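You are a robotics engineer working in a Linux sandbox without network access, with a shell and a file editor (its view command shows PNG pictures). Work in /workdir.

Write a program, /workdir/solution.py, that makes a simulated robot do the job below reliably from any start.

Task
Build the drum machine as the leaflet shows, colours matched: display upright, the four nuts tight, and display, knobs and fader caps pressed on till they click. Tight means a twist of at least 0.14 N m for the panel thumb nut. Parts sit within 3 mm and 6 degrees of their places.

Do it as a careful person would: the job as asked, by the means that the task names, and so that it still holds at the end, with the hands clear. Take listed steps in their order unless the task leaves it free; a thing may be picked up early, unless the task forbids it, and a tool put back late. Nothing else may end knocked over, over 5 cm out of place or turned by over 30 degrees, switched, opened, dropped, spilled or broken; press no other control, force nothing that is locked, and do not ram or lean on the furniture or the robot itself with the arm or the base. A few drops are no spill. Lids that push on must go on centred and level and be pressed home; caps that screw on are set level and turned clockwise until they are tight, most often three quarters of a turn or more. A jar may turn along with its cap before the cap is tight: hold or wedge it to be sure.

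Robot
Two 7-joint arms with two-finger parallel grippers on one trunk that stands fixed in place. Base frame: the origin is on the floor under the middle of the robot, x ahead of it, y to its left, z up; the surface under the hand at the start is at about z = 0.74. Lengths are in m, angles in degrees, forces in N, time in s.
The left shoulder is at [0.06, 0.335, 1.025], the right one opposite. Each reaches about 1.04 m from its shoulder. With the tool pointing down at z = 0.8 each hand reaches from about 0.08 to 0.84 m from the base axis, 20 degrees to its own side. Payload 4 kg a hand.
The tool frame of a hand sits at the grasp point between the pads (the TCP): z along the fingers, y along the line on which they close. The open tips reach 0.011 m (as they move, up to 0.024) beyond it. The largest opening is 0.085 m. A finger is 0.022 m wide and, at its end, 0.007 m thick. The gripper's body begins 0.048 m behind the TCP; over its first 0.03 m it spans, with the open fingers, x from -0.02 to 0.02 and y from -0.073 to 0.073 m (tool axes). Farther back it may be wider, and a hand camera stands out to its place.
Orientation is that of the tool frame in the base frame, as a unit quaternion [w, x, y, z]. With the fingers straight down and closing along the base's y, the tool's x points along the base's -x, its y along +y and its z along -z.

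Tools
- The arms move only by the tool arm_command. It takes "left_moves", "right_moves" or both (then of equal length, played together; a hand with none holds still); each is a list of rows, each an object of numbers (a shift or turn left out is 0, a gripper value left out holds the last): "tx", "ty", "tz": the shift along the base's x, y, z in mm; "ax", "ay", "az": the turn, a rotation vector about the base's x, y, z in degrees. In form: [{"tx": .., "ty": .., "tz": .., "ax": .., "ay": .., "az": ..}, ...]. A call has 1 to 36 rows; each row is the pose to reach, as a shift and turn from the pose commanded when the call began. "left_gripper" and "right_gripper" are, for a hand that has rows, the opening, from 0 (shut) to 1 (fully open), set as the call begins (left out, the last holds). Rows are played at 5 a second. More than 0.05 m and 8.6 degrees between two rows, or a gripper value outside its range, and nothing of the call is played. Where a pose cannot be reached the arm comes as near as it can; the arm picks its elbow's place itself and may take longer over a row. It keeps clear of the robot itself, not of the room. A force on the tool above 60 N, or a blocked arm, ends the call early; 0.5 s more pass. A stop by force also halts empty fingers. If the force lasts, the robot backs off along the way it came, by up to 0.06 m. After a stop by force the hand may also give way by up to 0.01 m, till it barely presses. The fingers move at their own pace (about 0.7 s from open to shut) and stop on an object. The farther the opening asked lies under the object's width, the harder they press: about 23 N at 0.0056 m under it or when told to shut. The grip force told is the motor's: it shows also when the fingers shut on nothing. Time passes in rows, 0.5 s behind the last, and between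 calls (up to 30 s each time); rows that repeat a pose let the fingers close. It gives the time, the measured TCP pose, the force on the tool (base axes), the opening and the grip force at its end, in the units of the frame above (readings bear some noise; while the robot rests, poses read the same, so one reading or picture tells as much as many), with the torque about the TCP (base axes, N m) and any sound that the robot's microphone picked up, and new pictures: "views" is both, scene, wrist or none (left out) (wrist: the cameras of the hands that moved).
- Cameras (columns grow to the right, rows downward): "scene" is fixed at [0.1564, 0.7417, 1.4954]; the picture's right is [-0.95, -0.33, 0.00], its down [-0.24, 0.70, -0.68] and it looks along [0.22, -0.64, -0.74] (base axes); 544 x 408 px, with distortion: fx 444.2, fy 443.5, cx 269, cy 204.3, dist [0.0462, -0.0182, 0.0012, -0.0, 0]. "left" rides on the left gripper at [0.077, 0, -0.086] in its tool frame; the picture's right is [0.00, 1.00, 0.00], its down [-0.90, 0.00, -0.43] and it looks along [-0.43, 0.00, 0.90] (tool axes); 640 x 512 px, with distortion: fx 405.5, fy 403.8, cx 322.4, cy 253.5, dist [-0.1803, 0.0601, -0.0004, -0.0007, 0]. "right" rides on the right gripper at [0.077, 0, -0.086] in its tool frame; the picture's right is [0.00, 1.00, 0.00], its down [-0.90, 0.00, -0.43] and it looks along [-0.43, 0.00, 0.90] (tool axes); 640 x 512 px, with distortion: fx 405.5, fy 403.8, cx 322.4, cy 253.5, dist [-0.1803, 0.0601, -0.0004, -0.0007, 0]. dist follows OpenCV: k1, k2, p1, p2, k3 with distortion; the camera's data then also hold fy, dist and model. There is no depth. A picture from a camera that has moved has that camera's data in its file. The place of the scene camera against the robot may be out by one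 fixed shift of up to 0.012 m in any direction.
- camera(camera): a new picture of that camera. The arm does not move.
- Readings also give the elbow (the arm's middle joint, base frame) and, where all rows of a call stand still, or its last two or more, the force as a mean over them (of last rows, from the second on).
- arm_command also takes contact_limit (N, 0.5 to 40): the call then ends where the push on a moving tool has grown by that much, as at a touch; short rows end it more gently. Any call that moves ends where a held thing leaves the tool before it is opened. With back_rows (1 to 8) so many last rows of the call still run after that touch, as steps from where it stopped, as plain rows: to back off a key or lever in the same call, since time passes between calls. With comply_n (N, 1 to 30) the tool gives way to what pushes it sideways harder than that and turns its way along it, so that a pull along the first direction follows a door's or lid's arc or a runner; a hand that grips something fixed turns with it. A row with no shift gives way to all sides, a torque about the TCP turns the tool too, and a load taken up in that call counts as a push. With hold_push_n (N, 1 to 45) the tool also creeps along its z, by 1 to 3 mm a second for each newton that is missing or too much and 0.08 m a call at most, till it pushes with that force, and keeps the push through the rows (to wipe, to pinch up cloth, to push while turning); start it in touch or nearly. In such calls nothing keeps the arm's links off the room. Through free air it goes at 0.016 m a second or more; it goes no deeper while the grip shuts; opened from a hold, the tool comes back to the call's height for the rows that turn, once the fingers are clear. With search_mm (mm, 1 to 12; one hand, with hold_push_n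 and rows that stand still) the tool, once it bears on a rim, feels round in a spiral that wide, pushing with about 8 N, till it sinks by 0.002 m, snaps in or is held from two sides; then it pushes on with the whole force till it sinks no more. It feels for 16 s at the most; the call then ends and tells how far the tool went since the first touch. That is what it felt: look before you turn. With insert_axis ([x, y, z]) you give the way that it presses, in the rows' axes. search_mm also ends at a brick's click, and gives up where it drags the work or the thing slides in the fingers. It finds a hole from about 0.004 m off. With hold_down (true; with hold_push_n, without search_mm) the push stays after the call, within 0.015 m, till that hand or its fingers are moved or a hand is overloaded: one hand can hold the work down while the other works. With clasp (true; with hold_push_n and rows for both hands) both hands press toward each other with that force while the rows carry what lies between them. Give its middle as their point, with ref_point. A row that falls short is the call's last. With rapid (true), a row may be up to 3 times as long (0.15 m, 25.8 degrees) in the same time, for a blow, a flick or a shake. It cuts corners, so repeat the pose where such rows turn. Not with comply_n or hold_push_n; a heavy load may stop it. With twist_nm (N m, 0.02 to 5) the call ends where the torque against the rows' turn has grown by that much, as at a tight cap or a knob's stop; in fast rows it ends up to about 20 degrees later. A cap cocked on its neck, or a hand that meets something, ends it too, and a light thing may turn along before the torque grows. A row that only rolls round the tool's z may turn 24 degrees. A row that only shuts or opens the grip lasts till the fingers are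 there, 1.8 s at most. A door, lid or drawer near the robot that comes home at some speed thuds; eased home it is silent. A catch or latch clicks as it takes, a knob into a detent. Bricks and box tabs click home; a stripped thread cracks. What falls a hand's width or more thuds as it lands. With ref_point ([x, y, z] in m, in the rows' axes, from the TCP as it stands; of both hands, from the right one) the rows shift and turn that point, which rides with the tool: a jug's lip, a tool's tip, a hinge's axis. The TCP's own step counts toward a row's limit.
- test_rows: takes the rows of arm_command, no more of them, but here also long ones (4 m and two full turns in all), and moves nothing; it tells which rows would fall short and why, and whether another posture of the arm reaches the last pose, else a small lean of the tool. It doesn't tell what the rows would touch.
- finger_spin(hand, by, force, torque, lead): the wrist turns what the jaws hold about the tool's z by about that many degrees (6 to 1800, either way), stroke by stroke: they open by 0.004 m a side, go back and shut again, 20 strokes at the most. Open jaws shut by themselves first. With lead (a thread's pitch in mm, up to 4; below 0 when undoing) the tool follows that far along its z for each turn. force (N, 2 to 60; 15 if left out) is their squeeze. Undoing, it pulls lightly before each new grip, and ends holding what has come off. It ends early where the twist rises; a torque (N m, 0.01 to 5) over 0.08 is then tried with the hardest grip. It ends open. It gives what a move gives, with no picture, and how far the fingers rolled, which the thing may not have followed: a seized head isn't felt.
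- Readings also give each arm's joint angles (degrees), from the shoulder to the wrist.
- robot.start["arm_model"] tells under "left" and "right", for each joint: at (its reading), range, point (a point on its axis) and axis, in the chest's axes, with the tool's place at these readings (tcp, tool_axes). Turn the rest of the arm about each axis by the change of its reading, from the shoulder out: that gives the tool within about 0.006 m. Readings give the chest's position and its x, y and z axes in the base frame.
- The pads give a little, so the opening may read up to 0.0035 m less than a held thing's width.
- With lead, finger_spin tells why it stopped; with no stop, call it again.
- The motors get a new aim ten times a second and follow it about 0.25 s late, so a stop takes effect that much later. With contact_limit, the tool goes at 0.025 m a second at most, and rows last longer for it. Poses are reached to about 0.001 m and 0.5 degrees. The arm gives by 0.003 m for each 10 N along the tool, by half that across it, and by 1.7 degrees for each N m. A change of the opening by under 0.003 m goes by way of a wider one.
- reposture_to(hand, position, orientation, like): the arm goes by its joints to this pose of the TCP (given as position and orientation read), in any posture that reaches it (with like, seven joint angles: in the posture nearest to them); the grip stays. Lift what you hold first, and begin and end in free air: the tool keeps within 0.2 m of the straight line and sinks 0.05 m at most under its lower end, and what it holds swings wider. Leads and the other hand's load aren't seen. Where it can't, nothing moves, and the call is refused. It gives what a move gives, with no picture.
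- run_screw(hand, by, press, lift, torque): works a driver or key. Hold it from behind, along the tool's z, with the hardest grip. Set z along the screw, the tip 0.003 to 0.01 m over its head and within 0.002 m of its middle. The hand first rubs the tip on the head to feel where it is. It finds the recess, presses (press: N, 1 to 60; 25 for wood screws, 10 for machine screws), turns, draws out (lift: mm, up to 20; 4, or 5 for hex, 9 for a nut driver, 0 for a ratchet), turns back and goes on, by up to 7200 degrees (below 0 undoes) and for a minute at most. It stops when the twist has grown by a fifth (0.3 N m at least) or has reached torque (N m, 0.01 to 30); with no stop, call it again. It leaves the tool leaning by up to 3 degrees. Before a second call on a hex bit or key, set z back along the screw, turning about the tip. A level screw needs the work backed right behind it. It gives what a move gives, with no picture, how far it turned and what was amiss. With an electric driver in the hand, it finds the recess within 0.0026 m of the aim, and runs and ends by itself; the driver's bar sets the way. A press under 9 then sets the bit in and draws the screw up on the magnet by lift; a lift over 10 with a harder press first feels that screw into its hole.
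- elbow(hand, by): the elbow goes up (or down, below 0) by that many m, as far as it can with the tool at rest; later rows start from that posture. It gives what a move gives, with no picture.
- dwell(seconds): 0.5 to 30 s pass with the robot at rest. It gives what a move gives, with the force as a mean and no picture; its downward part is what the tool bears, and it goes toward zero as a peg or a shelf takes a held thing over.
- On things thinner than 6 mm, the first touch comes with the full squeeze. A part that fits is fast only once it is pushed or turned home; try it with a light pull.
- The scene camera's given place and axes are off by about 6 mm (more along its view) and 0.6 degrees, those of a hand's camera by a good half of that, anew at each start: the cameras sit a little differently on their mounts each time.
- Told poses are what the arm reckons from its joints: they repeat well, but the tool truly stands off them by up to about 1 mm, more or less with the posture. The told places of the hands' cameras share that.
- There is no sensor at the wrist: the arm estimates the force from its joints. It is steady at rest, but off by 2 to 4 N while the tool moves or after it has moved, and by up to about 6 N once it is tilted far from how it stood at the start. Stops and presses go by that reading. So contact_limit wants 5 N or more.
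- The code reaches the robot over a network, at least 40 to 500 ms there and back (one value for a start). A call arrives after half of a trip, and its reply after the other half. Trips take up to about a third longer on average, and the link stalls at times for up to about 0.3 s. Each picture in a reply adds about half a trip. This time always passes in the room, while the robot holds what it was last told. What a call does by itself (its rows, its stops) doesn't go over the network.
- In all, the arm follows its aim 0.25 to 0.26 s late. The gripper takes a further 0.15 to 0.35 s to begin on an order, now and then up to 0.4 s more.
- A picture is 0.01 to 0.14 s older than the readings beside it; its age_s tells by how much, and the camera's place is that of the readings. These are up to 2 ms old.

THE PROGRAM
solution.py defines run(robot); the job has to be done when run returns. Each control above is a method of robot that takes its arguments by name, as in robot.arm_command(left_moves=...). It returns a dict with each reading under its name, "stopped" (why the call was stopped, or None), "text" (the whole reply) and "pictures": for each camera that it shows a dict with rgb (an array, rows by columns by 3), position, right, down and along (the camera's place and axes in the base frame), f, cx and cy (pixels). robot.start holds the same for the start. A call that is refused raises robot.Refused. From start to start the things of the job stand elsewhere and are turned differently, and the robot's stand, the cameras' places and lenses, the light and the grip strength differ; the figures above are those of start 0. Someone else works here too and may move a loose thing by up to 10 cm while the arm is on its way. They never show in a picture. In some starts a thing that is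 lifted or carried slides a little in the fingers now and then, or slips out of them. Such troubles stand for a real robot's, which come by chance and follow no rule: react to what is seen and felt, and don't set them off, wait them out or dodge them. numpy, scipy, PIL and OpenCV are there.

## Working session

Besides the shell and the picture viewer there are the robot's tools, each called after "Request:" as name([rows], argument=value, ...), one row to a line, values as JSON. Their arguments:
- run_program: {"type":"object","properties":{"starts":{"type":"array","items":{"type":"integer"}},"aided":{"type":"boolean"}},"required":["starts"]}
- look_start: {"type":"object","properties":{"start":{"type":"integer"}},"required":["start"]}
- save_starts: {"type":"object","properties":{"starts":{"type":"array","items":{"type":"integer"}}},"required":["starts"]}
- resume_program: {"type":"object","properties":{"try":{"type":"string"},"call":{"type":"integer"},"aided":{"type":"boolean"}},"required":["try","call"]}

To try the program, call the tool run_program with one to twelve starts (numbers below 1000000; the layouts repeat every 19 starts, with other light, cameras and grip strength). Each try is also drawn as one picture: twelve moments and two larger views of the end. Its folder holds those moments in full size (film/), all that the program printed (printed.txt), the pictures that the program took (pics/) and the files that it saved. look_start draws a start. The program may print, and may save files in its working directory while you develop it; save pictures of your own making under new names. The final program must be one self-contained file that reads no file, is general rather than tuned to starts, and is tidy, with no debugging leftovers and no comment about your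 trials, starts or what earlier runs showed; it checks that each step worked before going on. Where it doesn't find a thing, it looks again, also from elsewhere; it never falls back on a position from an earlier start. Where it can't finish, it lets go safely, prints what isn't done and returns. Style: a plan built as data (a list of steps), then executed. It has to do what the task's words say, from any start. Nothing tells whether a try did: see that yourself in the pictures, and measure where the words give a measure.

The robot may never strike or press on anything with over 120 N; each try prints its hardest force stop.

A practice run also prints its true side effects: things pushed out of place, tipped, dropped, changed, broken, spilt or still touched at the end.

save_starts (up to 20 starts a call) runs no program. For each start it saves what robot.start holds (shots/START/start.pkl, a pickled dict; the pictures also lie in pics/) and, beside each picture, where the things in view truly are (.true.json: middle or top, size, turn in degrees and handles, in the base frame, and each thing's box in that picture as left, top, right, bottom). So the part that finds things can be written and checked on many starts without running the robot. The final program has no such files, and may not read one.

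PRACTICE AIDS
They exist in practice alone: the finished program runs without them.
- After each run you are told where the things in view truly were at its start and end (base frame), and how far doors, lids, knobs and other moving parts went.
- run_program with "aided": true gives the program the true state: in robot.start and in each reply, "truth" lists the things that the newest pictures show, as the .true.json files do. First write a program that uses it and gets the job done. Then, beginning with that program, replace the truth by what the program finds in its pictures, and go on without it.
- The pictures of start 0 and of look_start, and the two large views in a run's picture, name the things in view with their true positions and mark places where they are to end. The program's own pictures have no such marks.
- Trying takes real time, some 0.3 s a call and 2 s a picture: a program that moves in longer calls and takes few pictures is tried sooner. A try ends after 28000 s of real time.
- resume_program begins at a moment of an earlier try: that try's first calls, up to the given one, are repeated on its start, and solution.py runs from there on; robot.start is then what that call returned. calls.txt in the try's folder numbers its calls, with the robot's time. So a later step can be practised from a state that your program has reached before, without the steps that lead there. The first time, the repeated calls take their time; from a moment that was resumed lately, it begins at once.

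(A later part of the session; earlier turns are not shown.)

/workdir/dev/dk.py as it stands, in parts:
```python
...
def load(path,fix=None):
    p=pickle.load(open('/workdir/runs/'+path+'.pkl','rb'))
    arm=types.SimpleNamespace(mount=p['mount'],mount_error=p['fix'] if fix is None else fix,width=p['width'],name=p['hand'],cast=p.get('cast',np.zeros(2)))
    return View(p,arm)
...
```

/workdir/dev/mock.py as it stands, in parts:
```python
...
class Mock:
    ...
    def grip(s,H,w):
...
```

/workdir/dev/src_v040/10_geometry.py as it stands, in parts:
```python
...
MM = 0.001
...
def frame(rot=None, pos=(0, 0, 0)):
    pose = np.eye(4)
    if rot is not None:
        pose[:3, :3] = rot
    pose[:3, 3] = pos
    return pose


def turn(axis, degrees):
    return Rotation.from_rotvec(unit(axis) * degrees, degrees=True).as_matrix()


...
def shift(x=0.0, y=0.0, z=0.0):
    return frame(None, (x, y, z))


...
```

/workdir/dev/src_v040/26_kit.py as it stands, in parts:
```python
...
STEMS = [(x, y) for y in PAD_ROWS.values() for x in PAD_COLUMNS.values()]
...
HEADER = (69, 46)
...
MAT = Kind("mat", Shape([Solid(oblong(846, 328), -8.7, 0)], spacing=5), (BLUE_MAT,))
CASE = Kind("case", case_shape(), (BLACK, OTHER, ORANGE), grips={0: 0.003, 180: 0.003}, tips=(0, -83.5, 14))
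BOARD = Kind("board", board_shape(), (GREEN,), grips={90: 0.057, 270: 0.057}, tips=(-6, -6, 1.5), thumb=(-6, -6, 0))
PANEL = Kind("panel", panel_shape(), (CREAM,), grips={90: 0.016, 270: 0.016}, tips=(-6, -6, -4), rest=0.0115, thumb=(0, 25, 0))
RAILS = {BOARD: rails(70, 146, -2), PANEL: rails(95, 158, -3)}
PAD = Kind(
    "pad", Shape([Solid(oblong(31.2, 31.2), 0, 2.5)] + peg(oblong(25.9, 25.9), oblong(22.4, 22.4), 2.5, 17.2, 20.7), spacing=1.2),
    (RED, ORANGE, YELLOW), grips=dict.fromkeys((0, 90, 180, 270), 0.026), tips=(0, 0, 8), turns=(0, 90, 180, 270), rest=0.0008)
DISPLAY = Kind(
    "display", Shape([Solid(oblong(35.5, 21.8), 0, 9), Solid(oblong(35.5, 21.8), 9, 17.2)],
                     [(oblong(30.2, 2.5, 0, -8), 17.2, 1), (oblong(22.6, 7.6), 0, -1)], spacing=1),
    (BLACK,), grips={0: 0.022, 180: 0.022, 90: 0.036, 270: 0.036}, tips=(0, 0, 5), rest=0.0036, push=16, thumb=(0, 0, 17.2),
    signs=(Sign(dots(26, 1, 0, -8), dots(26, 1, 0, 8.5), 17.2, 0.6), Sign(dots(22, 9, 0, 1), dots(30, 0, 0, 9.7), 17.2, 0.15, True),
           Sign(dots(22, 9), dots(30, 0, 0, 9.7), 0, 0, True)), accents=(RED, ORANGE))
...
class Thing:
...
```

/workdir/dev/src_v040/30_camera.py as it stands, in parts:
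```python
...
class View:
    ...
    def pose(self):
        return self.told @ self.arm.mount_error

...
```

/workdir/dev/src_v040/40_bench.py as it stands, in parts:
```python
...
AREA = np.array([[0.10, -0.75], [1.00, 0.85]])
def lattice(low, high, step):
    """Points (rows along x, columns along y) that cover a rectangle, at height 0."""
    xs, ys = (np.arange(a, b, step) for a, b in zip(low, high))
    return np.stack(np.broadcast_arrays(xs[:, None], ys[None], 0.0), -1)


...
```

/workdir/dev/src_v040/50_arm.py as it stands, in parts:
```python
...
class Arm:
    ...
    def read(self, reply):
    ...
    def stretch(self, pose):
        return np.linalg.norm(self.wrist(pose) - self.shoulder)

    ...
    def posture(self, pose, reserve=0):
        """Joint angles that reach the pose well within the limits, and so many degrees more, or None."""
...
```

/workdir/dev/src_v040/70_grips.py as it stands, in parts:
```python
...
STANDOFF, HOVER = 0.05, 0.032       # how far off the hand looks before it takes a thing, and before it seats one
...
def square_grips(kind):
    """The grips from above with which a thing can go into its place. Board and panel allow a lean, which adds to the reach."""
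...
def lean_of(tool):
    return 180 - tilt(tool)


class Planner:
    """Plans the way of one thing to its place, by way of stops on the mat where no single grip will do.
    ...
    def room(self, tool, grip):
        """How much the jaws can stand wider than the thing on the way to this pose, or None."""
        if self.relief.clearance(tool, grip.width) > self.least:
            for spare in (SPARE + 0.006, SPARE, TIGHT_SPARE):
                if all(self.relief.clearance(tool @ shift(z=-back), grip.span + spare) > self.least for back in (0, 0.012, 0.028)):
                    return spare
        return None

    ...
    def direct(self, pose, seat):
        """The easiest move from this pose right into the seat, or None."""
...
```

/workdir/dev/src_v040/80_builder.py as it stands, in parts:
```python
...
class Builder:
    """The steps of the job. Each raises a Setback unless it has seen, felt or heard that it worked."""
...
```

```bash
cd /workdir/dev; cat mk.sh; sed -n 1,80p mock.py; cat t_rec.py | head -40; cat ../runs/041_start123/calls.txt | tail -40 | tr '\n' ';'; ls ../runs/041_start123/pics | tail -12
```

```text
#!/bin/bash
# mk.sh "seed opts" "seed opts" : run mocks two at a time, show the notable lines
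cd /workdir; printf '%s\n' "$@" | xargs -P2 -I{} sh -c 'timeout 1500 python3 -u dev/mock.py {} > "view/m_{}.txt" 2>&1'
for a in "$@"; do echo "== $a"; grep -v '^\[' "view/m_$a.txt" | grep -v reposture | cut -c1-150 | tail -${N:-25}; echo "repostures $(grep -c reposture "view/m_$a.txt")"; done
import sys,time,pickle,glob,types,os
os.environ['OMP_NUM_THREADS']=os.environ['OPENBLAS_NUM_THREADS']='1'
for _f in sorted(glob.glob('/workdir/src/*.py')): exec(compile(open(_f).read(),_f,'exec'))
cv2.setNumThreads(1)
RGB={RED:(200,35,30),ORANGE:(235,115,25),YELLOW:(240,205,30),GREEN:(25,140,62),BLUE:(30,80,210),BLACK:(27,27,29),CREAM:(197,189,165),WOOD:(183,163,122),BLUE_MAT:(115,133,148)}
DARK,WHITE=(12,12,12),(225,225,220)
def mark(o,z,c): return (Solid(o,z-.06,z+.06),c)
def skinned(kind,col):
    S=[(s,RGB[col]) for s in kind.shape.solids]
    if kind is NUT: S+=[mark(circle(5.4),z,(70,55,10)) for z in (0,12.8)]
    if kind is KNOB: S+=[mark(circle(6.5),0,tuple(c//3 for c in RGB[col]))]
    if kind is CAP: S+=[mark(oblong(11,2),15,WHITE)]
    if kind is DISPLAY: S+=[mark(oblong(30.2,2.5,0,-8),17.2,WHITE),mark(oblong(28,13,0,1.5),17.2,(45,22,22)),mark(oblong(22.6,7.6),0,DARK)]
    if kind is CASE:
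        S=[(s,(120,65,25) if i<2 else (170,150,80) if i>6 else (45,45,48)) for i,(s,c) in enumerate(S)]
        S+=[(Solid(oblong(2,.2,x,-85),12,20),WHITE) for x in range(-108,-27,5)]
    if kind is BOARD: S=[S[0]]+[(s,(40,40,40) if i<4 else (150,150,150)) for i,(s,c) in enumerate(S[1:])]+[mark(circle(6,*at),0,DARK) for at in POSTS.values()]
    if kind is PANEL:
        S=[S[0]]+[(s,(150,150,155)) for s,c in S[1:]]
        for at in SHAFTS.values(): S+=[(Solid(circle(25.8,*at),0,.03),DARK),(Solid(circle(21.2,*at),0,.05),RGB[CREAM]),mark(circle(9,*at),.02,DARK)]
        S+=[mark(o,0,(60,70,70)) for o in [circle(5.2,*at) for at in POSTS.values()]+[oblong(28.1,28.1,*at) for at in STEMS]+[oblong(38.4,24.4,*HEADER)]+[oblong(5.4,47.5,x,-28) for x,_ in LEVERS.values()]]
    return S
class Body:
    def __init__(s,kind,col,pose,skin_=None):
        s.kind,s.col,s.pose=kind,col,pose; s.skin=skin_ or skinned(kind,col); s.solids=kind.shape.solids if kind else [x for x,_ in s.skin]
        s.seat=None; s.home=False; s.turns=0; s.hitable=True
        s.points=skin(s.solids,.002 if kind in SMALL_KINDS else .004) if kind in SMALL_KINDS+(BOARD,PANEL,CASE) else np.zeros((0,3))
    def depth(s,P):
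        Q=carry(inverse(s.pose),P); lo,hi=Q.min(0),Q.max(0); d=-1
        for x in s.solids:
            if (x.corners.max(0)>lo).all() and (x.corners.min(0)<hi).all(): d=max(d,x.depth(Q).max())
        return d
class Refused(Exception): pass
def heightmap(bodies,c,r):
    n=int(2*r/.0005); Hm=np.full((n,n),.74,np.float32); low=c[:2]-r
    for C in sorted((carry(o.pose,x.corners) for o in bodies for x in o.solids),key=lambda C:C[:,2].max()):
        cv2.fillConvexPoly(Hm,cv2.convexHull((16*(C[:,1::-1]-low[::-1])/.0005).astype(np.int32)),float(C[:,2].max()),shift=4)
    return lambda P:Hm[tuple(np.clip(((P[:,:2]-low)/.0005).round().astype(int),0,n-1).T)]
def topple(b,others,rng):
    """lets the body sink to a local minimum of its height"""
    mid=b.kind.core; c=carry(b.pose,mid); R=b.pose[:3,:3]; under=heightmap(others,c,b.kind.size.max()*.7+.03); P=b.points-mid; big=b.kind in RAILS
    def z(c,R): Q=P@R.T+np.r_[c[:2],0]; return (under(Q)-Q[:,2]).max()
    best=z(c,R)
    for step in np.repeat([8,5,3,1.5,.5],150):
        w=rng.normal(size=3)*[1,1,.1 if big else .5]; R2=turn(w,step*rng.random()*(.4 if big else 1))@R; d=rng.normal(size=3)*step*.00008; z2=z(c+d,R2)
        if z2<best-.35*np.linalg.norm(d[:2]): best,R,c=z2,R2,c+d
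    b.pose=frame(R,np.r_[c[:2],best+.0001]-R@mid)
class Mock:
    Refused=Refused
    def __init__(s,seed,trouble=''):
        s.rng=r=np.random.default_rng(seed); s.trouble=trouble; s.t=0; s.pics=0; s.calls=0; s.sound=None
        st=pickle.load(open('/workdir/shots/0/start.pkl','rb')); s.st=st
        s.h={}
        for h in HANDS:
            a=Arm(types.SimpleNamespace(start=st),h); p=st['pictures'][h]
            K=np.array([[p['f'],0,p['cx']],[0,p['fy'],p['cy']],[0,0,1]]); uv=np.stack(np.meshgrid(np.arange(640.),np.arange(512.)),-1).reshape(-1,1,2)
            f=cv2.undistortPointsIter(uv,K,p['dist'],None,None,(cv2.TERM_CRITERIA_COUNT,20,0))[:,0]
            s.h[h]=types.SimpleNamespace(a=a,cmd=a.pose,pose=a.pose,joints=a.joints,width=STROKE,held=None,rel=None,pic=p,view=View(p,a),rays=np.c_[f,np.ones(len(f))].reshape(512,640,3).astype(np.float32),
                err=nudge(np.eye(4),r.normal(size=6)*[.002,.002,.002,.004,.004,.004]),carry=0,bias=np.r_[r.normal(size=2)*.0008,0])
            s.h[h].cmd=s.h[h].pose=shift(*s.h[h].bias)@a.pose
        cx=[.53,.48,.60,.68][seed%4]; cy=r.uniform(-.03,.05); mx=cx-.064; R=turn(Z,-90); top=.7487
        s.mat=Body(MAT,BLUE_MAT,frame(R,(mx,cy,top)))
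        table=Body(None,None,np.eye(4),[(Solid(oblong(800,1700,mx*1000-260+400,0),700,740),RGB[WOOD])])
        leaf=Body(None,None,np.eye(4),[(Solid(oblong(6,300,cx*1000+200,200),740,960,oblong(6,300,cx*1000+280,200)),(215,215,212))])
        s.case=Body(CASE,BLACK,frame(turn(Z,-90+r.uniform(-4,4)+180*(seed%5==3)),(cx,cy,top)))
        s.board=Body(BOARD,GREEN,frame(R,(cx+.02,cy+.29,.763))); s.panel=Body(PANEL,CREAM,frame(R,(cx+.017,cy-.29,.764)))
        s.fixed=[table,s.mat,leaf]+[Body(RAILS[b.kind],WOOD,b.pose.copy()) for b in (s.board,s.panel)]
        s.parts=[]; s.bodies=s.fixed+[s.case,s.board,s.panel]
        want=[(PAD,c) for c in (RED,ORANGE,YELLOW)*2]+[(DISPLAY,BLACK)]+[(NUT,YELLOW)]*4+[(KNOB,c) for c in SHAFTS]+[(CAP,BLACK)]*3
        odd={6:turn(X,90) if seed%2 else None,7:turn(X,90),8:turn(X,180) if seed%3==0 else None,12:turn(X,90) if seed%3==1 else None}
        for i,(k,c) in enumerate(want):
            b=Body(k,c,None)
            for _ in range(999):
                y=cy+.42-i*.047+r.uniform(-.1,.1); x=r.uniform(max(.24,mx-.21),cx-.115)
                if i==7 and seed%2==0: x,y=cx+.127,cy+.04
                b.pose=frame(turn(Z,r.uniform(0,360))@(odd.get(i) if odd.get(i) is not None else np.eye(3)),(x,y,.76))
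                if k is PAD and abs(x-(mx-.164))<.012: b.pose=frame(turn(Y,-20)@b.pose[:3,:3],(mx-.164-.004,y,.76))
                elif abs(x-(mx-.164))<.024: continue
                if all(np.linalg.norm(o.pose[:2,3]-b.pose[:2,3])>(.05 if PAD in(k,o.kind) or DISPLAY in (k,o.kind) else .034) for o in s.parts) and abs(y-cy)<.44: break
            s.fall(b); s.parts.append(b); s.bodies.append(b)
import sys,time; sys.path.insert(0,'/workdir/dev')
from dk import *
NAMES='- other mat wood cream black red orange yellow green blue'.split()
sub=eval(sys.argv[1]); ims=[]
for run in sys.argv[2:]:
    b,V,W=loadworld(run)
    for n,p in enumerate(b.parts):
        vs=[W[n][i] for i in sub]
        for v in vs: v.labels
        t=time.time(); r=Sighting(b,vs,p).verdicts(); t=time.time()-t
        if not r: print(n,'none'); continue
        m,e,th=r[0]
        riv=next((x for x in r if x[2].kind is not th.kind or not alike(th.kind,th.pose,x[2].pose,.003,12)),None)
        low=carry(th.pose,th.kind.shape.corners)[:,2].min()
        print(f"{n:2} {NAMES[th.colour]:6} {th.kind.name:9} m{m:.2f} e{e:.2f} s{signs_seen(vs,th.kind,th.pose):5.2f} {np.round(th.place*1e3,1)} t{tilt(th.pose):.0f} low{low*1e3:.1f} n{len(r)} {t:.1f}s",f"| {riv[2].kind.name} t{tilt(riv[2].pose):.0f} {riv[0]-m:.2f}" if riv else '')
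        ims+=[draw(v,[(th.kind.shape,th.pose)],1,around(v,th.place,60),.7) for v in vs]
grid(ims,12 if len(sub)!=3 else 12)
137 441.3 s arm_command;138 445.1 s arm_command;139 447.6 s arm_command;140 449.8 s arm_command;141 451.9 s arm_command;142 453.5 s arm_command;143 455.1 s arm_command;144 460.4 s arm_command;145 465.2 s arm_command;146 468.4 s arm_command;147 471.6 s arm_command;148 474.3 s arm_command;149 476.4 s arm_command;150 479.6 s arm_command;151 482.2 s arm_command;152 484.3 s arm_command;153 487.6 s arm_command;154 490.2 s arm_command;155 493.4 s arm_command;156 495.5 s arm_command;157 498.1 s arm_command;158 501.4 s arm_command;159 504.6 s arm_command;160 507.2 s arm_command;161 510.4 s arm_command;162 513.7 s arm_command;163 516.3 s arm_command;164 519.5 s arm_command;165 522.7 s arm_command;166 525.3 s arm_command;167 527.5 s arm_command;168 530.7 s arm_command;169 533.3 s arm_command;170 536.6 s arm_command;171 539.8 s arm_command;172 542.4 s arm_command;173 544.9 s arm_command;174 547.4 s arm_command;175 552.4 s arm_command;176 557.8 s reposture_to;208_right.json
208_right.png
209_right.json
209_right.png
210_right.json
210_right.png
211_right.json
211_right.png
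213_right.json
213_right.png
214_right.json
214_right.png
```

Request:
save_starts(starts=[123])

```text
shots/123: start.pkl, pics/000_scene.true.json, pics/000_right.true.json, pics/000_left.true.json
```

```bash
cd /workdir; sed -n 1,110p src/40_bench.py; sed -n 80,100p dev/mock.py | cut -c1-250; tail -30 dev/mock.py | cut -c1-250
```

```text
# ---------------------------------------------------------------- what is known of the bench

AREA = np.array([[0.10, -0.75], [1.00, 0.85]])


def lattice(low, high, step):
    """Points (rows along x, columns along y) that cover a rectangle, at height 0."""
    xs, ys = (np.arange(a, b, step) for a, b in zip(low, high))
    return np.stack(np.broadcast_arrays(xs[:, None], ys[None], 0.0), -1)


def disc(diameter):
    return cv2.getStructuringElement(cv2.MORPH_ELLIPSE, (int(diameter) | 1,) * 2)


def cleaned(mask, close=1, trim=1):
    mask = cv2.morphologyEx(mask.astype(np.uint8), cv2.MORPH_CLOSE, disc(close))
    return cv2.morphologyEx(mask, cv2.MORPH_OPEN, disc(trim)) > 0


def patches(mask):
    """The connected patches of a mask, the largest first."""
    count, names, stats, _ = cv2.connectedComponentsWithStats(mask.astype(np.uint8), connectivity=4)
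    return [names == k for k in 1 + np.argsort(-stats[1:, cv2.CC_STAT_AREA])]


def tally(points, readings):
    """For each point, in how many pictures it has each label."""
    votes = np.zeros(points.shape[:-1] + (len(LABELS),), np.float32)
    for labels in readings:
        votes += labels[..., None] == LABELS
    votes[..., UNSEEN] = 0.1
    return votes


def rectangle(points, z):
    """The pose (x along the long side, pointing to the robot's right) and the sides of the rectangle round the points."""
    corners = cv2.boxPoints(cv2.minAreaRect((points[:, :2] / MM).astype(np.float32))) * MM
    long, short = sorted((corners[1] - corners[0], corners[2] - corners[1]), key=lambda side: -side @ side)
    yaw = np.degrees(np.arctan2(long[1], long[0])) % 180 - 180
    return frame(turn(Z, yaw), (*corners.mean(0), z)), np.linalg.norm([long, short], axis=1)


def footprints(kind, points, share):
    """The few poses in which a large thing's outline holds most of its colour, and least of it lies round about."""
    step = points[1, 0, 0] - points[0, 0, 0]
    offsets = lattice([-56 * step] * 2, [56.5 * step] * 2, step)
    yaws, scores = np.arange(-180, 0, 3), []
    for yaw in yaws:
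        beyond = (np.abs(offsets @ turn(Z, yaw))[..., :2] - kind.size[:2] / 2).max(-1)
        inner, ring = beyond < 0, (beyond >= 0) & (beyond < 0.03)
        scores.append(cv2.filter2D(share, -1, (inner / inner.sum() - 0.6 * ring / ring.sum()).astype(np.float32)))
    score, yaw = np.max(scores, 0), yaws[np.argmax(scores, 0)]
    for _ in range(3):
        cell = np.unravel_index(score.argmax(), score.shape)
        yield frame(turn(Z, yaw[cell]), points[cell])
        score[np.linalg.norm(points - points[cell], axis=-1) < 0.06] = -1


class Bench:
    STEP = 0.003

    def __init__(self):
        self.table = 0.74
        self.mat, self.ends, self.clutter = None, None, None
        self.large, self.rests, self.parts = {}, {}, []
        self.front = np.eye(4)      # turns the case's axes so that its lettered wall is the front one

    def overview(self, views, z):
        points = lattice(*AREA, self.STEP) + Z * z
        return points, tally(points, (view.labels_at(points) for view in views))

    def find_table(self, views):
        """Finds the mat, the table's edges, and where other large things stand on the table."""
        points, votes = self.overview(views, self.table + MAT_HEIGHT)
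        labels = votes.argmax(-1)
        found = patches(cleaned(labels == BLUE_MAT, 1, 2))
        if not found:
            raise Setback("the mat is not in sight")
        pose, _ = rectangle(points[found[0]], self.table + MAT_HEIGHT)
        self.mat = Thing(MAT, track(views, MAT.shape, pose, WIDE_FIT[1:], FLAT)[0])
        inside = carry(inverse(self.mat.pose), points)[..., :2]
        half = MAT.size[:2] / 2
        self.ends = np.zeros((2, 2))
        for axis, (side, sign) in itertools.product((0, 1), enumerate((-1, 1))):
            beyond = sign * inside[..., axis] - half[axis]
            band = (np.abs(inside[..., 1 - axis]) < half[1 - axis]) & (beyond > 0.006) & (labels != UNSEEN)
            strip = (beyond[band] / self.STEP).astype(int)
            bare = np.flatnonzero(np.bincount(strip, labels[band] == BLACK, 1) > 0.6 * np.bincount(strip, None, 1))
            self.ends[side, axis] = sign * (half[axis] + (bare[0] * self.STEP if len(bare) else 1.0))
        other = (votes[..., WOOD] < 0.5 * votes.sum(-1)) & self.on_table(points, 0.01) & ~self.mat.spans(points, 0.012)
        self.clutter = cleaned(cleaned(other, 1, 3), 7, 17)

    def on_table(self, points, margin=0.0):
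        inside = carry(inverse(self.mat.pose), points)[..., :2]
        return ((inside > self.ends[0] + margin) & (inside < self.ends[1] - margin)).all(-1)

    def is_cluttered(self, points):
        cells = np.clip(((points[..., :2] - AREA[0]) / self.STEP).round().astype(int), 0, np.array(self.clutter.shape) - 1)
        return self.clutter[cells[..., 0], cells[..., 1]]

    def guesses(self, kind, views, heights):
        """Poses at these heights in which a large thing may lie, going by its colour and size."""
        rise = 0.015 * (kind is CASE)
        nudges = list(itertools.product((0, -0.005, 0.005), (0, -0.005, 0.005), (0,) if kind is CASE else (0, 180)))
        for z in heights:
            points, votes = self.overview(views, z + rise)
            share = votes[..., kind.colours].sum(-1) / votes.sum(-1) * (self.on_table(points, 0.005) & self.mat.spans(points, 0.1))
            s.fall(b); s.parts.append(b); s.bodies.append(b)
        s.start=s.reply(None,[]); s.start['arm_model']=st['arm_model']; s.start['pictures']={h:dict(st['pictures'][h],position=np.array(st['pictures'][h]['position'])+s.h[h].bias) for h in HANDS}
    def seats(s,b):
        base={BOARD:(s.case,[(0,0,14)]),PANEL:(s.case,[(0,0,29)]),PAD:(s.board,[(*a,0) for a in STEMS]),DISPLAY:(s.board,[(*HEADER,0)]),NUT:(s.case,[(*a,29) for a in POSTS.values()]),KNOB:(s.board,[(*a,15) for a in SHAFTS.values()]),CAP:(s.board,[(*a
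        for at in base[1] if base else ():
            P=base[0].pose@shift(*np.array(at)*MM); off=inverse(P)@b.pose
            if np.linalg.norm(off[:2,3])<(.0012 if not s.search else .003) and tilt(off)<5 and (b.kind.turns is None or min(abs((heading(off)-t+90)%180-90) for t in b.kind.turns)<(4 if b.kind in SMALL_KINDS else .6)): return P,off[2,3]
        return None,None
    search=False
    def fall(s,b):
        b.pose=shift(z=.03)@b.pose
        for step in (.002,.0001):
            while max(o.depth(carry(b.pose,b.points)-Z*step) for o in s.bodies if o is not b)<0 and b.pose[2,3]>.7: b.pose=shift(z=-step)@b.pose
    def topple(s,b): topple(b,[o for o in s.bodies if o is not b],s.rng); b.seat=None
    def settle(s,b):
        P,z=s.seats(b)
        if P is not None and z<.016:
            b.seat=P; b.pose=frame(level(b.pose)[:3,:3],P[:3,3]+Z*(0 if b.home or b.kind is PANEL else b.kind.rest)); return
        R=b.pose[:3,:3]; up=R[2]; c=carry(b.pose,b.kind.middle)
        if b.kind.turns is None and abs(up[2])<.7: n=unit(up*[1,1,0])
        else: k=2 if b.kind.turns is None else np.abs(up).argmax(); n=np.eye(3)[k]*np.sign(up[k])
                    if 'drop' in s.trouble and s.rng.random()<(.06 if 'many' in s.trouble else .012) and b.kind in SMALL_KINDS:
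                        H.held=None; H.width=0; b.pose=shift(*s.rng.normal(size=2)*.01,-.03)@b.pose@frame(turn(s.rng.normal(size=3),s.rng.uniform(0,70))); s.topple(b); print(f'** [{s.t:.0f}] drop {b.kind.name} at',np.round(b.pose[:3,3],3),round(tilt(
                continue
            break
        H.cmd=H.pose if stop else pose
        q=H.a.solve(H.pose[:3,3],H.pose[:3,2])
        if q: H.joints=np.r_[q[0][:6],H.a.side*heading(inverse(q[1])@H.pose)]
        if 'move' in s.trouble and len(rows)>8 and not H.held and s.rng.random()<.06 and s.t>120:
            b=min((o for o in s.parts if o.seat is None),key=lambda o:np.linalg.norm((o.pose-H.pose)[:2,3]),default=None)
            for _ in range(50 if b else 0):
                P=shift(*s.rng.uniform(-.07,.07,2))@b.pose
                if .25<P[0,3]<s.case.pose[0,3]-.12 and all(np.linalg.norm((o.pose-P)[:2,3])>.05 for o in s.parts): b.pose=P; s.fall(b); print(f'** [{s.t:.0f}] moved {b.kind.name}'); break
        return s.reply(stop,[h] if k.get('views') else [])
    def reposture_to(s,hand,position,orientation,like):
        H=s.h[hand]; w,x,y,z=orientation; s.put(H,frame(Rotation.from_quat([x,y,z,w]).as_matrix(),position+H.bias)); s.t+=np.abs(like-H.joints).max()/30; H.cmd=H.pose; H.joints=np.array(like); print(f'   [{s.t:.0f}] reposture'); return s.reply(None,[
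    def finger_spin(s,hand,by,force,torque,lead):
        H=s.h[hand]; s.grip(H,0); b=H.held; s.t+=30; stop=None
        if b and s.seats(b)[0] is not None:
            if b.turns+by>2180: b.home=True; stop='the twist at the wrist rose'; by=max(10,2180-b.turns)
            b.turns+=by
        s.grip(H,H.width+.009); H.cmd=H.pose; return dict(s.reply(stop,[]),**{'fingers rolled':by})
    def verdict(s):
        bad=[b.kind.name for b in [s.board,s.panel]+s.parts if b.seat is None or ((b.kind.push or b.kind is NUT) and not b.home) or (b.kind.turns==(0,) and gap(b.pose,b.seat)[1]>6)]
        print(f'END t={s.t:.0f} calls={s.calls} pics={s.pics} cpu={time.process_time():.0f} bad={bad}')
if __name__=='__main__':
    m=Mock(int(sys.argv[1]),' '.join(sys.argv[2:]))
    if 'v' in sys.argv:
        exec(open('/workdir/dev/trace.py').read())
    try: run(m,None,f'/workdir/view/log_{" ".join(sys.argv[1:])}.txt') if 'v' in sys.argv else run(m)
    finally: m.verdict(); cv2.imwrite(f'/workdir/view/m{sys.argv[1]}.png',m.last[:,:,::-1])
```

```bash
cd /workdir; sed -n 110,185p src/40_bench.py; cat > dev/t123.py <<'EOF'
import sys,time,pickle,glob,types,os
for _f in sorted(glob.glob('/workdir/src/*.py')): exec(compile(open(_f).read(),_f,'exec'))
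st=pickle.load(open('/workdir/shots/123/start.pkl','rb'))
def world(cx,cy,px,py,cyaw=-90,stage=1,st=st):
    b=Builder(types.SimpleNamespace(start=st)); be=b.bench; R=turn(Z,-90); top=.7487
    be.mat=Thing(MAT,frame(R,(cx-.064,cy,top))); be.clutter=np.zeros(lattice(*AREA,be.STEP).shape[:2],bool); be.ends=np.array([[-1,-1],[1,1.]])
    case=Thing(CASE,frame(turn(Z,cyaw),(cx,cy,top))); panel=Thing(PANEL,frame(R,(px,py,.764)))
    board=Thing(BOARD,frame(R,(px+.003,py+.58,.763)))
    be.rests={k:Thing(RAILS[k],t.pose.copy()) for k,t in ((BOARD,board),(PANEL,panel))}
    be.large={CASE:case,BOARD:board,PANEL:panel}
    if stage:
        board.pose=case.pose@shift(z=.014); board.fitted=True
        be.parts=[Thing(PAD,board.pose@shift(x*MM,y*MM,0),fitted=True) for x,y in STEMS]+[Thing(DISPLAY,board.pose@shift(*np.array(HEADER)*MM),fitted=True)]
    return b
if __name__=='__main__':
  for dx in (0,.002,.004,.006):
    b=world(.608+dx,.144,.624+dx,-.146); panel=b.bench.large[PANEL]; seat=b.bench.large[CASE].pose@shift(z=.029)
    P=Planner(b.rig,panel); m=P.direct(panel.pose,seat); print(dx,m and (m.arm.name,lean_of(seat@m.grip.pose)))
    if dx in(0,.004):
      for arm in b.rig.arms:
        for g in square_grips(PANEL):
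            out=[]
            for tool,back in ((panel.pose@g.pose,STANDOFF),(seat@shift(z=PANEL.rest)@g.pose,HOVER)):
                poses=tool,tool@shift(z=-back),shift(z=HOVER)@tool
                out.append(([round(arm.stretch(p),3) for p in poses],P.room(tool,g),[None if arm.posture(p,3) is None else int(arm.posture(p,3)[6]) for p in poses]))
            print(arm.name,round(lean_of(seat@g.pose)),out)
EOF
python3 dev/t123.py
```

```text
            share = votes[..., kind.colours].sum(-1) / votes.sum(-1) * (self.on_table(points, 0.005) & self.mat.spans(points, 0.1))
            yield from (pose @ frame(turn(Z, yaw), (x, y, -rise)) for pose in footprints(kind, points, share) for x, y, yaw in nudges)

    def find_large(self, kind, views):
        """Finds case, board or panel by its edges. A loose board or panel may lie on its rails or on top of the machine."""
        thing, ground = self.large.get(kind), self.mat.pose[2, 3]
        if thing in self.assembly:
            heights, stiffness, cover = [thing.pose[2, 3]], FLAT if kind is CASE else FREE, self.near(thing)
        else:
            heights, stiffness, cover = [ground] if kind is CASE else ground + np.array([0.015, 0.03, 0.045]), FREE, ()
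        best, score = None, 0.33
        for pose in itertools.chain([thing.pose] if thing else [], self.guesses(kind, views, heights)):
            view = max(views, key=lambda view: view.shows(carry(pose, kind.shape.points[::20])).sum())
            fit = track([view], kind.shape, pose, WIDE_FIT[1:], stiffness, cover)
            best, score = fit if fit[1] > score else (best, score)
            if score > 0.6:
                break
        if best is None:
            raise Setback(f"the {kind.name} is not in sight")
        if thing is None and kind is CASE:
            self.large[kind] = Thing(kind, shift(z=ground - best[2, 3]) @ level(best))
        elif thing is None:
            self.large[kind], self.rests[kind] = Thing(kind, best), Thing(RAILS[kind], level(best))
        elif kind is CASE and gap(best, thing.pose)[1] > 90:
            self.relocate(thing, best @ frame(turn(Z, 180)))
        else:
            self.relocate(thing, level(best) if thing.fitted else best)

    def known(self, without=None):
        return [thing for thing in [*self.large.values(), *self.parts] if thing.kind and thing is not without]

    def near(self, thing):
        """The known things that may stand before this one in a picture."""
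        return [other for other in self.known(thing)
                if other.spans(thing.place, 0.04) or (thing.kind and thing.spans(other.place, 0.04))]

    @property
    def assembly(self):
        """The case and what has been fitted to it."""
        return [thing for thing in self.known() if thing.fitted or thing.kind is CASE]

    @property
    def deck(self):
        """The uppermost of case, board and panel in the assembly."""
        return max((thing for thing in self.assembly if thing.kind not in SMALL_KINDS), key=lambda thing: thing.pose[2, 3])

    @property
    def ceiling(self):
        """The height of the tallest thing on the mat."""
        return max([self.table + 0.053] + [carry(thing.pose, thing.kind.shape.corners)[:, 2].max() for thing in self.known()])

    def relocate(self, thing, pose):
        """Gives the thing a new pose; what is joined to it goes along."""
        change = pose @ inverse(thing.pose)
        for other in self.assembly if thing in self.assembly else [thing]:
            other.pose = change @ other.pose

    def follow(self, thing, views, leeway, held=()):
        """Brings the pose of a large thing up to date with these pictures; tells whether they show it within the leeway."""
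        reaches, standing = WIDE_FIT if leeway > 0.005 else WIDE_FIT[2:], thing in self.assembly
        pose, score = track(views, thing.kind.shape, thing.pose, reaches, LEVEL if standing else FREE, [*held, *self.near(thing)])
        found = score > 0.38 and gap(pose, thing.pose)[0] < leeway and not (standing and abs(pose[2, 3] - thing.pose[2, 3]) > 0.0035)
        if found:
            self.relocate(thing, pose)
        return found

    def floor(self, points, margin=0.0):
        """The height of the flat thing that a small part would lie on at these points."""
        heights = np.where(self.mat.spans(points, margin), self.mat.pose[2, 3], self.table)
        for thing in self.large.values():
            heights = np.where(thing.spans(points, margin), np.maximum(heights, thing.pose[2, 3]), heights)
        return heights

    def sunk(self, points, margin=-0.003):
        """How far the deepest of these points lies under the floor."""
        return (self.floor(points, margin) - points[:, 2]).max()
0 ('right', np.float64(4.999999999994657))
left 0 [([np.float64(0.734), np.float64(0.741), np.float64(0.738)], 0.014, [None, None, None]), ([np.float64(0.578), np.float64(0.584), np.float64(0.584)], 0.014, [152, 153, 153])]
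left 5 [([np.float64(0.756), np.float64(0.766), np.float64(0.76)], 0.014, [None, None, None]), ([np.float64(0.605), np.float64(0.614), np.float64(0.611)], 0.014, [155, 155, 155])]
left 5 [([np.float64(0.712), np.float64(0.716), np.float64(0.716)], 0.014, [133, 134, 134]), ([np.float64(0.551), np.float64(0.555), np.float64(0.557)], 0.014, [149, 150, 150])]
left 10 [([np.float64(0.779), np.float64(0.791), np.float64(0.782)], 0.014, [None, None, None]), ([np.float64(0.632), np.float64(0.643), np.float64(0.637)], 0.014, [157, 157, 157])]
left 10 [([np.float64(0.691), np.float64(0.691), np.float64(0.695)], 0.014, [129, 129, 129]), ([np.float64(0.524), np.float64(0.525), np.float64(0.53)], 0.014, [144, 145, 146])]
left 0 [([np.float64(0.734), np.float64(0.741), np.float64(0.738)], 0.014, [None, None, None]), ([np.float64(0.578), np.float64(0.584), np.float64(0.584)], 0.014, [-27, -26, -26])]
left 5 [([np.float64(0.712), np.float64(0.716), np.float64(0.716)], 0.014, [-46, -45, -45]), ([np.float64(0.551), np.float64(0.555), np.float64(0.557)], 0.014, [-30, -29, -29])]
left 5 [([np.float64(0.756), np.float64(0.766), np.float64(0.76)], 0.014, [None, None, None]), ([np.float64(0.605), np.float64(0.614), np.float64(0.611)], 0.014, [-24, -24, -24])]
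left 10 [([np.float64(0.691), np.float64(0.691), np.float64(0.695)], 0.014, [-50, -50, -50]), ([np.float64(0.524), np.float64(0.525), np.float64(0.53)], 0.014, [-35, -34, -33])]
left 10 [([np.float64(0.779), np.float64(0.791), np.float64(0.782)], 0.014, [None, None, None]), ([np.float64(0.632), np.float64(0.643), np.float64(0.637)], 0.014, [-22, -22, -22])]
right 0 [([np.float64(0.595), np.float64(0.602), np.float64(0.599)], 0.014, [152, 153, 152]), ([np.float64(0.733), np.float64(0.738), np.float64(0.738)], 0.014, [None, None, None])]
right 5 [([np.float64(0.622), np.float64(0.633), np.float64(0.626)], 0.014, [155, 155, 155]), ([np.float64(0.755), np.float64(0.761), np.float64(0.759)], 0.014, [None, None, None])]
right 5 [([np.float64(0.567), np.float64(0.571), np.float64(0.572)], 0.014, [148, 149, 149]), ([np.float64(0.712), np.float64(0.715), np.float64(0.717)], 0.014, [132, 132, 133])]
right 10 [([np.float64(0.649), np.float64(0.664), np.float64(0.653)], 0.014, [157, 157, 157]), ([np.float64(0.776), np.float64(0.785), np.float64(0.781)], 0.014, [None, None, None])]
right 10 [([np.float64(0.54), np.float64(0.54), np.float64(0.545)], 0.014, [143, 145, 145]), ([np.float64(0.691), np.float64(0.692), np.float64(0.696)], 0.014, [127, 127, 128])]
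right 0 [([np.float64(0.595), np.float64(0.602), np.float64(0.599)], 0.014, [-27, -26, -27]), ([np.float64(0.733), np.float64(0.738), np.float64(0.738)], 0.014, [None, None, None])]
right 5 [([np.float64(0.567), np.float64(0.571), np.float64(0.572)], 0.014, [-31, -30, -30]), ([np.float64(0.712), np.float64(0.715), np.float64(0.717)], 0.014, [-47, -47, -46])]
right 5 [([np.float64(0.622), np.float64(0.633), np.float64(0.626)], 0.014, [-24, -24, -24]), ([np.float64(0.755), np.float64(0.761), np.float64(0.759)], 0.014, [None, None, None])]
right 10 [([np.float64(0.54), np.float64(0.54), np.float64(0.545)], 0.014, [-36, -34, -34]), ([np.float64(0.691), np.float64(0.692), np.float64(0.696)], 0.014, [-52, -52, -51])]
right 10 [([np.float64(0.649), np.float64(0.664), np.float64(0.653)], 0.014, [-22, -22, -22]), ([np.float64(0.776), np.float64(0.785), np.float64(0.781)], 0.014, [None, None, None])]
0.002 ('right', np.float64(4.999999999994657))
0.004 ('right', np.float64(4.999999999994657))
left 0 [([np.float64(0.737), np.float64(0.744), np.float64(0.741)], 0.014, [None, None, None]), ([np.float64(0.582), np.float64(0.588), np.float64(0.588)], 0.014, [152, 153, 153])]
left 5 [([np.float64(0.759), np.float64(0.769), np.float64(0.763)], 0.014, [None, None, None]), ([np.float64(0.609), np.float64(0.617), np.float64(0.615)], 0.014, [155, 156, 155])]
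left 5 [([np.float64(0.715), np.float64(0.719), np.float64(0.719)], 0.014, [134, 134, 135]), ([np.float64(0.555), np.float64(0.558), np.float64(0.561)], 0.014, [149, 150, 150])]
left 10 [([np.float64(0.782), np.float64(0.794), np.float64(0.785)], 0.014, [None, None, None]), ([np.float64(0.636), np.float64(0.646), np.float64(0.641)], 0.014, [157, 157, 157])]
left 10 [([np.float64(0.694), np.float64(0.694), np.float64(0.698)], 0.014, [129, 129, 130]), ([np.float64(0.528), np.float64(0.529), np.float64(0.534)], 0.014, [144, 146, 146])]
left 0 [([np.float64(0.737), np.float64(0.744), np.float64(0.741)], 0.014, [None, None, None]), ([np.float64(0.582), np.float64(0.588), np.float64(0.588)], 0.014, [-27, -26, -26])]
left 5 [([np.float64(0.715), np.float64(0.719), np.float64(0.719)], 0.014, [-45, -45, -44]), ([np.float64(0.555), np.float64(0.558), np.float64(0.561)], 0.014, [-30, -29, -29])]
left 5 [([np.float64(0.759), np.float64(0.769), np.float64(0.763)], 0.014, [None, None, None]), ([np.float64(0.609), np.float64(0.617), np.float64(0.615)], 0.014, [-24, -23, -24])]
left 10 [([np.float64(0.694), np.float64(0.694), np.float64(0.698)], 0.014, [-50, -50, -49]), ([np.float64(0.528), np.float64(0.529), np.float64(0.534)], 0.014, [-35, -33, -33])]
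left 10 [([np.float64(0.782), np.float64(0.794), np.float64(0.785)], 0.014, [None, None, None]), ([np.float64(0.636), np.float64(0.646), np.float64(0.641)], 0.014, [-22, -22, -22])]
right 0 [([np.float64(0.598), np.float64(0.606), np.float64(0.603)], 0.014, [152, 153, 153]), ([np.float64(0.736), np.float64(0.741), np.float64(0.741)], 0.014, [None, None, None])]
right 5 [([np.float64(0.626), np.float64(0.637), np.float64(0.63)], 0.014, [155, 155, 155]), ([np.float64(0.758), np.float64(0.764), np.float64(0.762)], 0.014, [None, None, None])]
right 5 [([np.float64(0.571), np.float64(0.575), np.float64(0.576)], 0.014, [148, 150, 149]), ([np.float64(0.715), np.float64(0.718), np.float64(0.72)], 0.014, [132, 133, 133])]
right 10 [([np.float64(0.653), np.float64(0.667), np.float64(0.657)], 0.014, [157, 157, 157]), ([np.float64(0.78), np.float64(0.788), np.float64(0.784)], 0.014, [None, None, None])]
right 10 [([np.float64(0.544), np.float64(0.544), np.float64(0.549)], 0.014, [144, 145, 145]), ([np.float64(0.694), np.float64(0.695), np.float64(0.699)], 0.014, [128, 128, 129])]
right 0 [([np.float64(0.598), np.float64(0.606), np.float64(0.603)], 0.014, [-27, -26, -26]), ([np.float64(0.736), np.float64(0.741), np.float64(0.741)], 0.014, [None, None, None])]
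right 5 [([np.float64(0.571), np.float64(0.575), np.float64(0.576)], 0.014, [-31, -29, -30]), ([np.float64(0.715), np.float64(0.718), np.float64(0.72)], 0.014, [-47, -46, -46])]
right 5 [([np.float64(0.626), np.float64(0.637), np.float64(0.63)], 0.014, [-24, -24, -24]), ([np.float64(0.758), np.float64(0.764), np.float64(0.762)], 0.014, [None, None, None])]
right 10 [([np.float64(0.544), np.float64(0.544), np.float64(0.549)], 0.014, [-35, -34, -34]), ([np.float64(0.694), np.float64(0.695), np.float64(0.699)], 0.014, [-51, -51, -50])]
right 10 [([np.float64(0.653), np.float64(0.667), np.float64(0.657)], 0.014, [-22, -22, -22]), ([np.float64(0.78), np.float64(0.788), np.float64(0.784)], 0.014, [None, None, None])]
0.006 ('right', np.float64(4.999999999994657))
```

```bash
cd /workdir/dev; cat trace.py; cat pm.py; cat rp.py replay.py | head -60; ls ../runs/041_start123/pics/*.png | xargs -n1 basename | tr '\n' ' '
```

```text
# ---- dev tracing
import pickle as _pickle, sys as _sys, time as _time, traceback as _tb
_now=[0.0,0]; _log=[None]
def note(*a): print(f'[{_now[0]:.0f} #{_now[1]}]',*a,file=_log[0],flush=True)
def ps(T): return f"{np.round(T[:3,3]*1000,1).tolist()} hd{heading(T):.1f} t{tilt(T):.1f}"
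class Recorder:
    def __init__(s,robot,path='replies.pkl'):
        s._r,s.start,s.Refused=robot,robot.start,robot.Refused; s.f=open(path,'wb') if path else None
        if s.f: _pickle.dump(robot.start,s.f)
    def __getattr__(s,name):
        def call(**k):
            _now[1]+=1
            try: r=getattr(s._r,name)(**k)
            except s.Refused as e:
                note('REFUSED',name,str(e)[:200]); s.f and _pickle.dump(str(e),s.f); raise
            _now[0]=r['time']
            if s.f: _pickle.dump(dict(r,pictures={c:dict(p,rgb=None) for c,p in r['pictures'].items()}),s.f); s.f.flush()
            h=k.get('hand') or ('left' if 'left_moves' in k else 'right')
            extra=[l.replace(' (left hand)','').replace(' (right hand)','').replace('the force on the tool changed by as much as was asked','touch').split('; the comm')[0][:110] for l in r['text'].split('\n') if l and not l.startswith(('left','right','chest','time','picture'))]
            opts={a:b for a,b in k.items() if a in('contact_limit','hold_push_n','search_mm','twist_nm')}
            if extra or name!='arm_command' or 'hold_push_n' in k or 'twist_nm' in k: note('   ',name[:9],h,opts or '',np.round(np.array(r[h+'_position'])*1e3,1).tolist(),'F',r[h+'_contact_force'],'w',r[h+'_grip_width'],*(['Tz',r.get(h+'_ft_torque',[0]*3)[2],'j7',round(r[h+'_joint angles'][6])] if 'twist_nm' in k else []),extra)
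            return r
        return call
_track=track
def track(views,shape,pose,*a,**k):
    out=_track(views,shape,pose,*a,**k); who=_sys._getframe(1).f_code.co_name
    if who=='<listcomp>': who=_sys._getframe(2).f_code.co_name
    if who=='follow': who=_sys._getframe(2).f_code.co_name+'>deck'
    if who not in('judge','grip_seen','find_large','find_table','tune_camera'): note('   ',who,f's{out[1]:.2f}',ps(inverse(pose)@out[0]))
    return out
def _wrap(cls,name,say):
    f=getattr(cls,name)
    def g(*a,**k):
        r=f(*a,**k); t=say(r,*a); t and note(t); return r
    setattr(cls,name,g)
def _th(t): return 'none' if t is None else f"{COLOUR_NAMES.get(t.colour,'')} {t.kind.name if t.kind else 'patch'} {np.round(t.place*1e3).astype(int).tolist()} t{tilt(t.pose):.0f}"
_wrap(Sighting,'verdicts',lambda r,s:f"    seen {len(s.views)}v at {np.round(s.place*1e3).astype(int).tolist()}: "+' | '.join(f'{m:.2f} e{e:.2f} {_th(t)}' for m,e,t in r[:2]))
_wrap(Planner,'next_move',lambda m,s,*a:f"  plan {_th(s.thing)}: "+('none' if m is None else f"{m.arm.name} {'seat' if m.seating else 'stage '+ps(m.goal)} cost{m.cost:.1f} w{m.grip.width:.3f}/{m.take.opening:.3f} lean{lean_of(s.thing.pose@m.grip.pose):.0f}"))
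_wrap(Hands,'grasp',lambda r,s,m:f"    grasped w{m.arm.width}")
_wrap(Hands,'press',lambda r,s,*a:f'    pressed {r*1e3:.1f}')
_wrap(Hands,'grip_seen',lambda r,s,v:f'    in hand {ps(s.held.grip.pose@inverse(r))}')
_wrap(Builder,'looks_seated',lambda r,*a:'' if r else '    does not look seated')
_wrap(Planner,'removal',lambda m,s:f'  removal {_th(s.thing)}: '+(ps(m.goal) if m else 'none'))
_wrap(Builder,'lower',lambda r,s,seat,m,spin:f"    lowered {r} {ps(inverse(seat.pose(s.bench)@spin)@m.arm.pose@inverse(m.grip.pose))} F{m.arm.force.tolist()}")
_wrap(Rig,'lettering',lambda r,*a:f'  lettering {r}')
_wrap(Rig,'take_stock',lambda r,s:f"  case {ps(s.bench.large[CASE].pose)} stock {len(s.bench.parts)}: "+' '.join(f"{COLOUR_NAMES.get(p.colour,'k')[0]}{p.breadth*1e3:.0f}@{p.place[0]*1e3:.0f},{p.place[1]*1e3:.0f}" for p in s.bench.parts if not p.fitted))
_wrap(Rig,'tune_camera',lambda r,s,h:f"  cam {np.round(twist_of(s.arms[HANDS.index(h)].mount_error)*[1e3,1e3,1e3,57.3,57.3,57.3],1).tolist()}")
_perform,_run,_init=perform,run,Setback.__init__
def _setback(s,*a): _init(s,*a); note('!! SETBACK',*a)
Setback.__init__=_setback
def perform(b,step):
    note('STEP',step.title)
    ok=_perform(b,step)
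    if not ok: note('FAILED STEP',step.title); print('FAILED STEP',step.title)
    return ok or any(w in step.title for w in ('pad','nut','knob','cap','display'))
def run(robot,path='replies.pkl',log='log.txt'):
    _log[0]=open(log,'w') if log else _sys.stdout
    try: _run(Recorder(robot,path))
    finally: note('END cpu',round(_time.process_time())); print('time',_now[0])
"""pm.py RUN n1 n2 ... : montage of pictures by number"""
import sys,glob,cv2,numpy as np
run=sys.argv[1]; ims=[]
for n in sys.argv[2:]:
    f=glob.glob(f'/workdir/runs/{run}/pics/{int(n):03d}_*.png')[0]
    im=cv2.imread(f); cv2.putText(im,f.split('/')[-1][:-4],(5,25),0,.8,(255,0,255),2); ims.append(im)
while len(ims)%3: ims.append(np.zeros_like(ims[0]))
cv2.imwrite('/workdir/view/a.png',np.vstack([np.hstack(ims[i:i+3]) for i in range(0,len(ims),3)]))
"""replays a run with hooks; m,b,p=play(run,until,hook) where hook(m,p) may patch the module before it runs"""
from replay import *
def play(run,until,hook=None,quiet=True):
    src=open(f'/workdir/runs/{run}/solution.py').read().split('# ---- dev tracing')[0]
    m=types.ModuleType('sol'); sys.modules['sol']=m; exec(compile(src,'sol','exec'),m.__dict__)
    if quiet: m.print=lambda *a:None
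    p=Player(run,until)
    if hook: hook(m,p)
    b=m.Builder(p); p.b=b
    try:
        for st in m.make_plan(): m.perform(b,st)
    except Stop: pass
    return m,b,p
"""replay helpers: R=replies('020_start0'); R[n] = reply of call n (0 = start), with pictures"""
import sys,glob,pickle,types,os
os.environ['OMP_NUM_THREADS']=os.environ['OPENBLAS_NUM_THREADS']='1'
sys.path.insert(0,'/workdir/dev')
from dk import *
class replies:
    def __init__(s,run):
        s.run=run; s.all=[]; f=open(f'/workdir/runs/{run}/replies.pkl','rb')
        while True:
            try: s.all.append(pickle.load(f))
            except EOFError: break
        s.files={}
        for c in ('left','right'):
            fs=sorted(glob.glob(f'/workdir/runs/{run}/pics/*_{c}.png'),key=lambda f:int(os.path.basename(f).split('_')[0]))
            ns=[n for n,r in enumerate(s.all) if not isinstance(r,str) and c in r['pictures']]
            assert len(fs)==len(ns),(len(fs),len(ns))
            s.files.update({(n,c):f for n,f in zip(ns,fs)})
    def __getitem__(s,n):
        r=s.all[n]
        if n and not isinstance(r,str):
            r=dict(r,pictures={c:dict(p,rgb=cv2.imread(s.files[n,c])[:,:,::-1].copy()) for c,p in r['pictures'].items()})
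        return r
class Stop(BaseException): pass
class Player:
    """feeds the recorded replies to the program; raises Stop before call `until`"""
    class Refused(Exception): pass
    def __init__(s,run,until): s.R=replies(run); s.start=s.R[0]; s.n=0; s.until=until; s.sent={}
    def __getattr__(s,name):
        def call(**k):
            if s.n+1>=s.until: raise Stop
            s.n+=1; s.sent[s.n]=(name,k); r=s.R[s.n]
            if isinstance(r,str): raise s.Refused(r)
            return r
        return call
def state(run,until):
    """the program of that run, replayed: gives its namespace, builder and player"""
    src=open(f'/workdir/runs/{run}/solution.py').read().split('# ---- dev tracing')[0]
    m=types.ModuleType('sol'); sys.modules['sol']=m; exec(compile(src,'sol','exec'),m.__dict__)
    p=Player(run,until); b=m.Builder(p)
    try:
        for st in m.make_plan():
            if not m.perform(b,st): break
    except Stop: pass
    return m,b,p
def viewat(R,n,arm):
    r=R[n]; a=types.SimpleNamespace(mount=arm.mount,mount_error=arm.mount_error,cast=arm.cast,name=arm.name,width=r[arm.name+'_grip_width']); return View(r['pictures'][arm.name],a)
def toolat(R,n,h):
000_left.png 000_right.png 000_scene.png 004_left.png 006_left.png 007_left.png 009_left.png 013_right.png 015_right.png 016_right.png 018_right.png 019_right.png 021_right.png 022_right.png 024_right.png 025_right.png 030_left.png 032_left.png 033_left.png 035_left.png 036_left.png 038_left.png 040_left.png 041_left.png 043_left.png 044_left.png 049_left.png 051_left.png 054_left.png 055_left.png 057_left.png 058_left.png 059_left.png 061_left.png 062_left.png 067_left.png 071_left.png 072_left.png 073_left.png 075_left.png 080_left.png 084_left.png 085_left.png 086_left.png 087_left.png 092_left.png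 096_left.png 097_left.png 098_left.png 099_left.png 107_left.png 109_left.png 110_left.png 111_left.png 116_left.png 119_left.png 120_left.png 121_left.png 123_left.png 127_left.png 131_left.png 132_left.png 133_left.png 134_left.png 139_left.png 142_left.png 143_left.png 145_left.png 146_left.png 147_left.png 148_left.png 152_left.png 153_left.png 154_left.png 155_left.png 156_left.png 157_left.png 158_left.png 166_left.png 167_left.png 168_left.png 169_left.png 174_left.png 179_left.png 182_right.png 183_right.png 184_right.png 185_right.png 186_right.png 187_right.png 188_right.png 189_right.png 190_right.png 192_right.png 193_right.png 194_right.png 195_right.png 196_right.png 197_right.png 198_right.png 199_right.png 200_right.png 202_right.png 203_right.png 204_right.png 205_right.png 206_right.png 207_right.png 208_right.png 209_right.png 210_right.png 211_right.png 213_right.png 214_right.png 
```

```bash
cd /workdir/dev; python3 pm.py 041_start123 13 15 16 18 179 182 183 184 9
```

```text
(no output)
```

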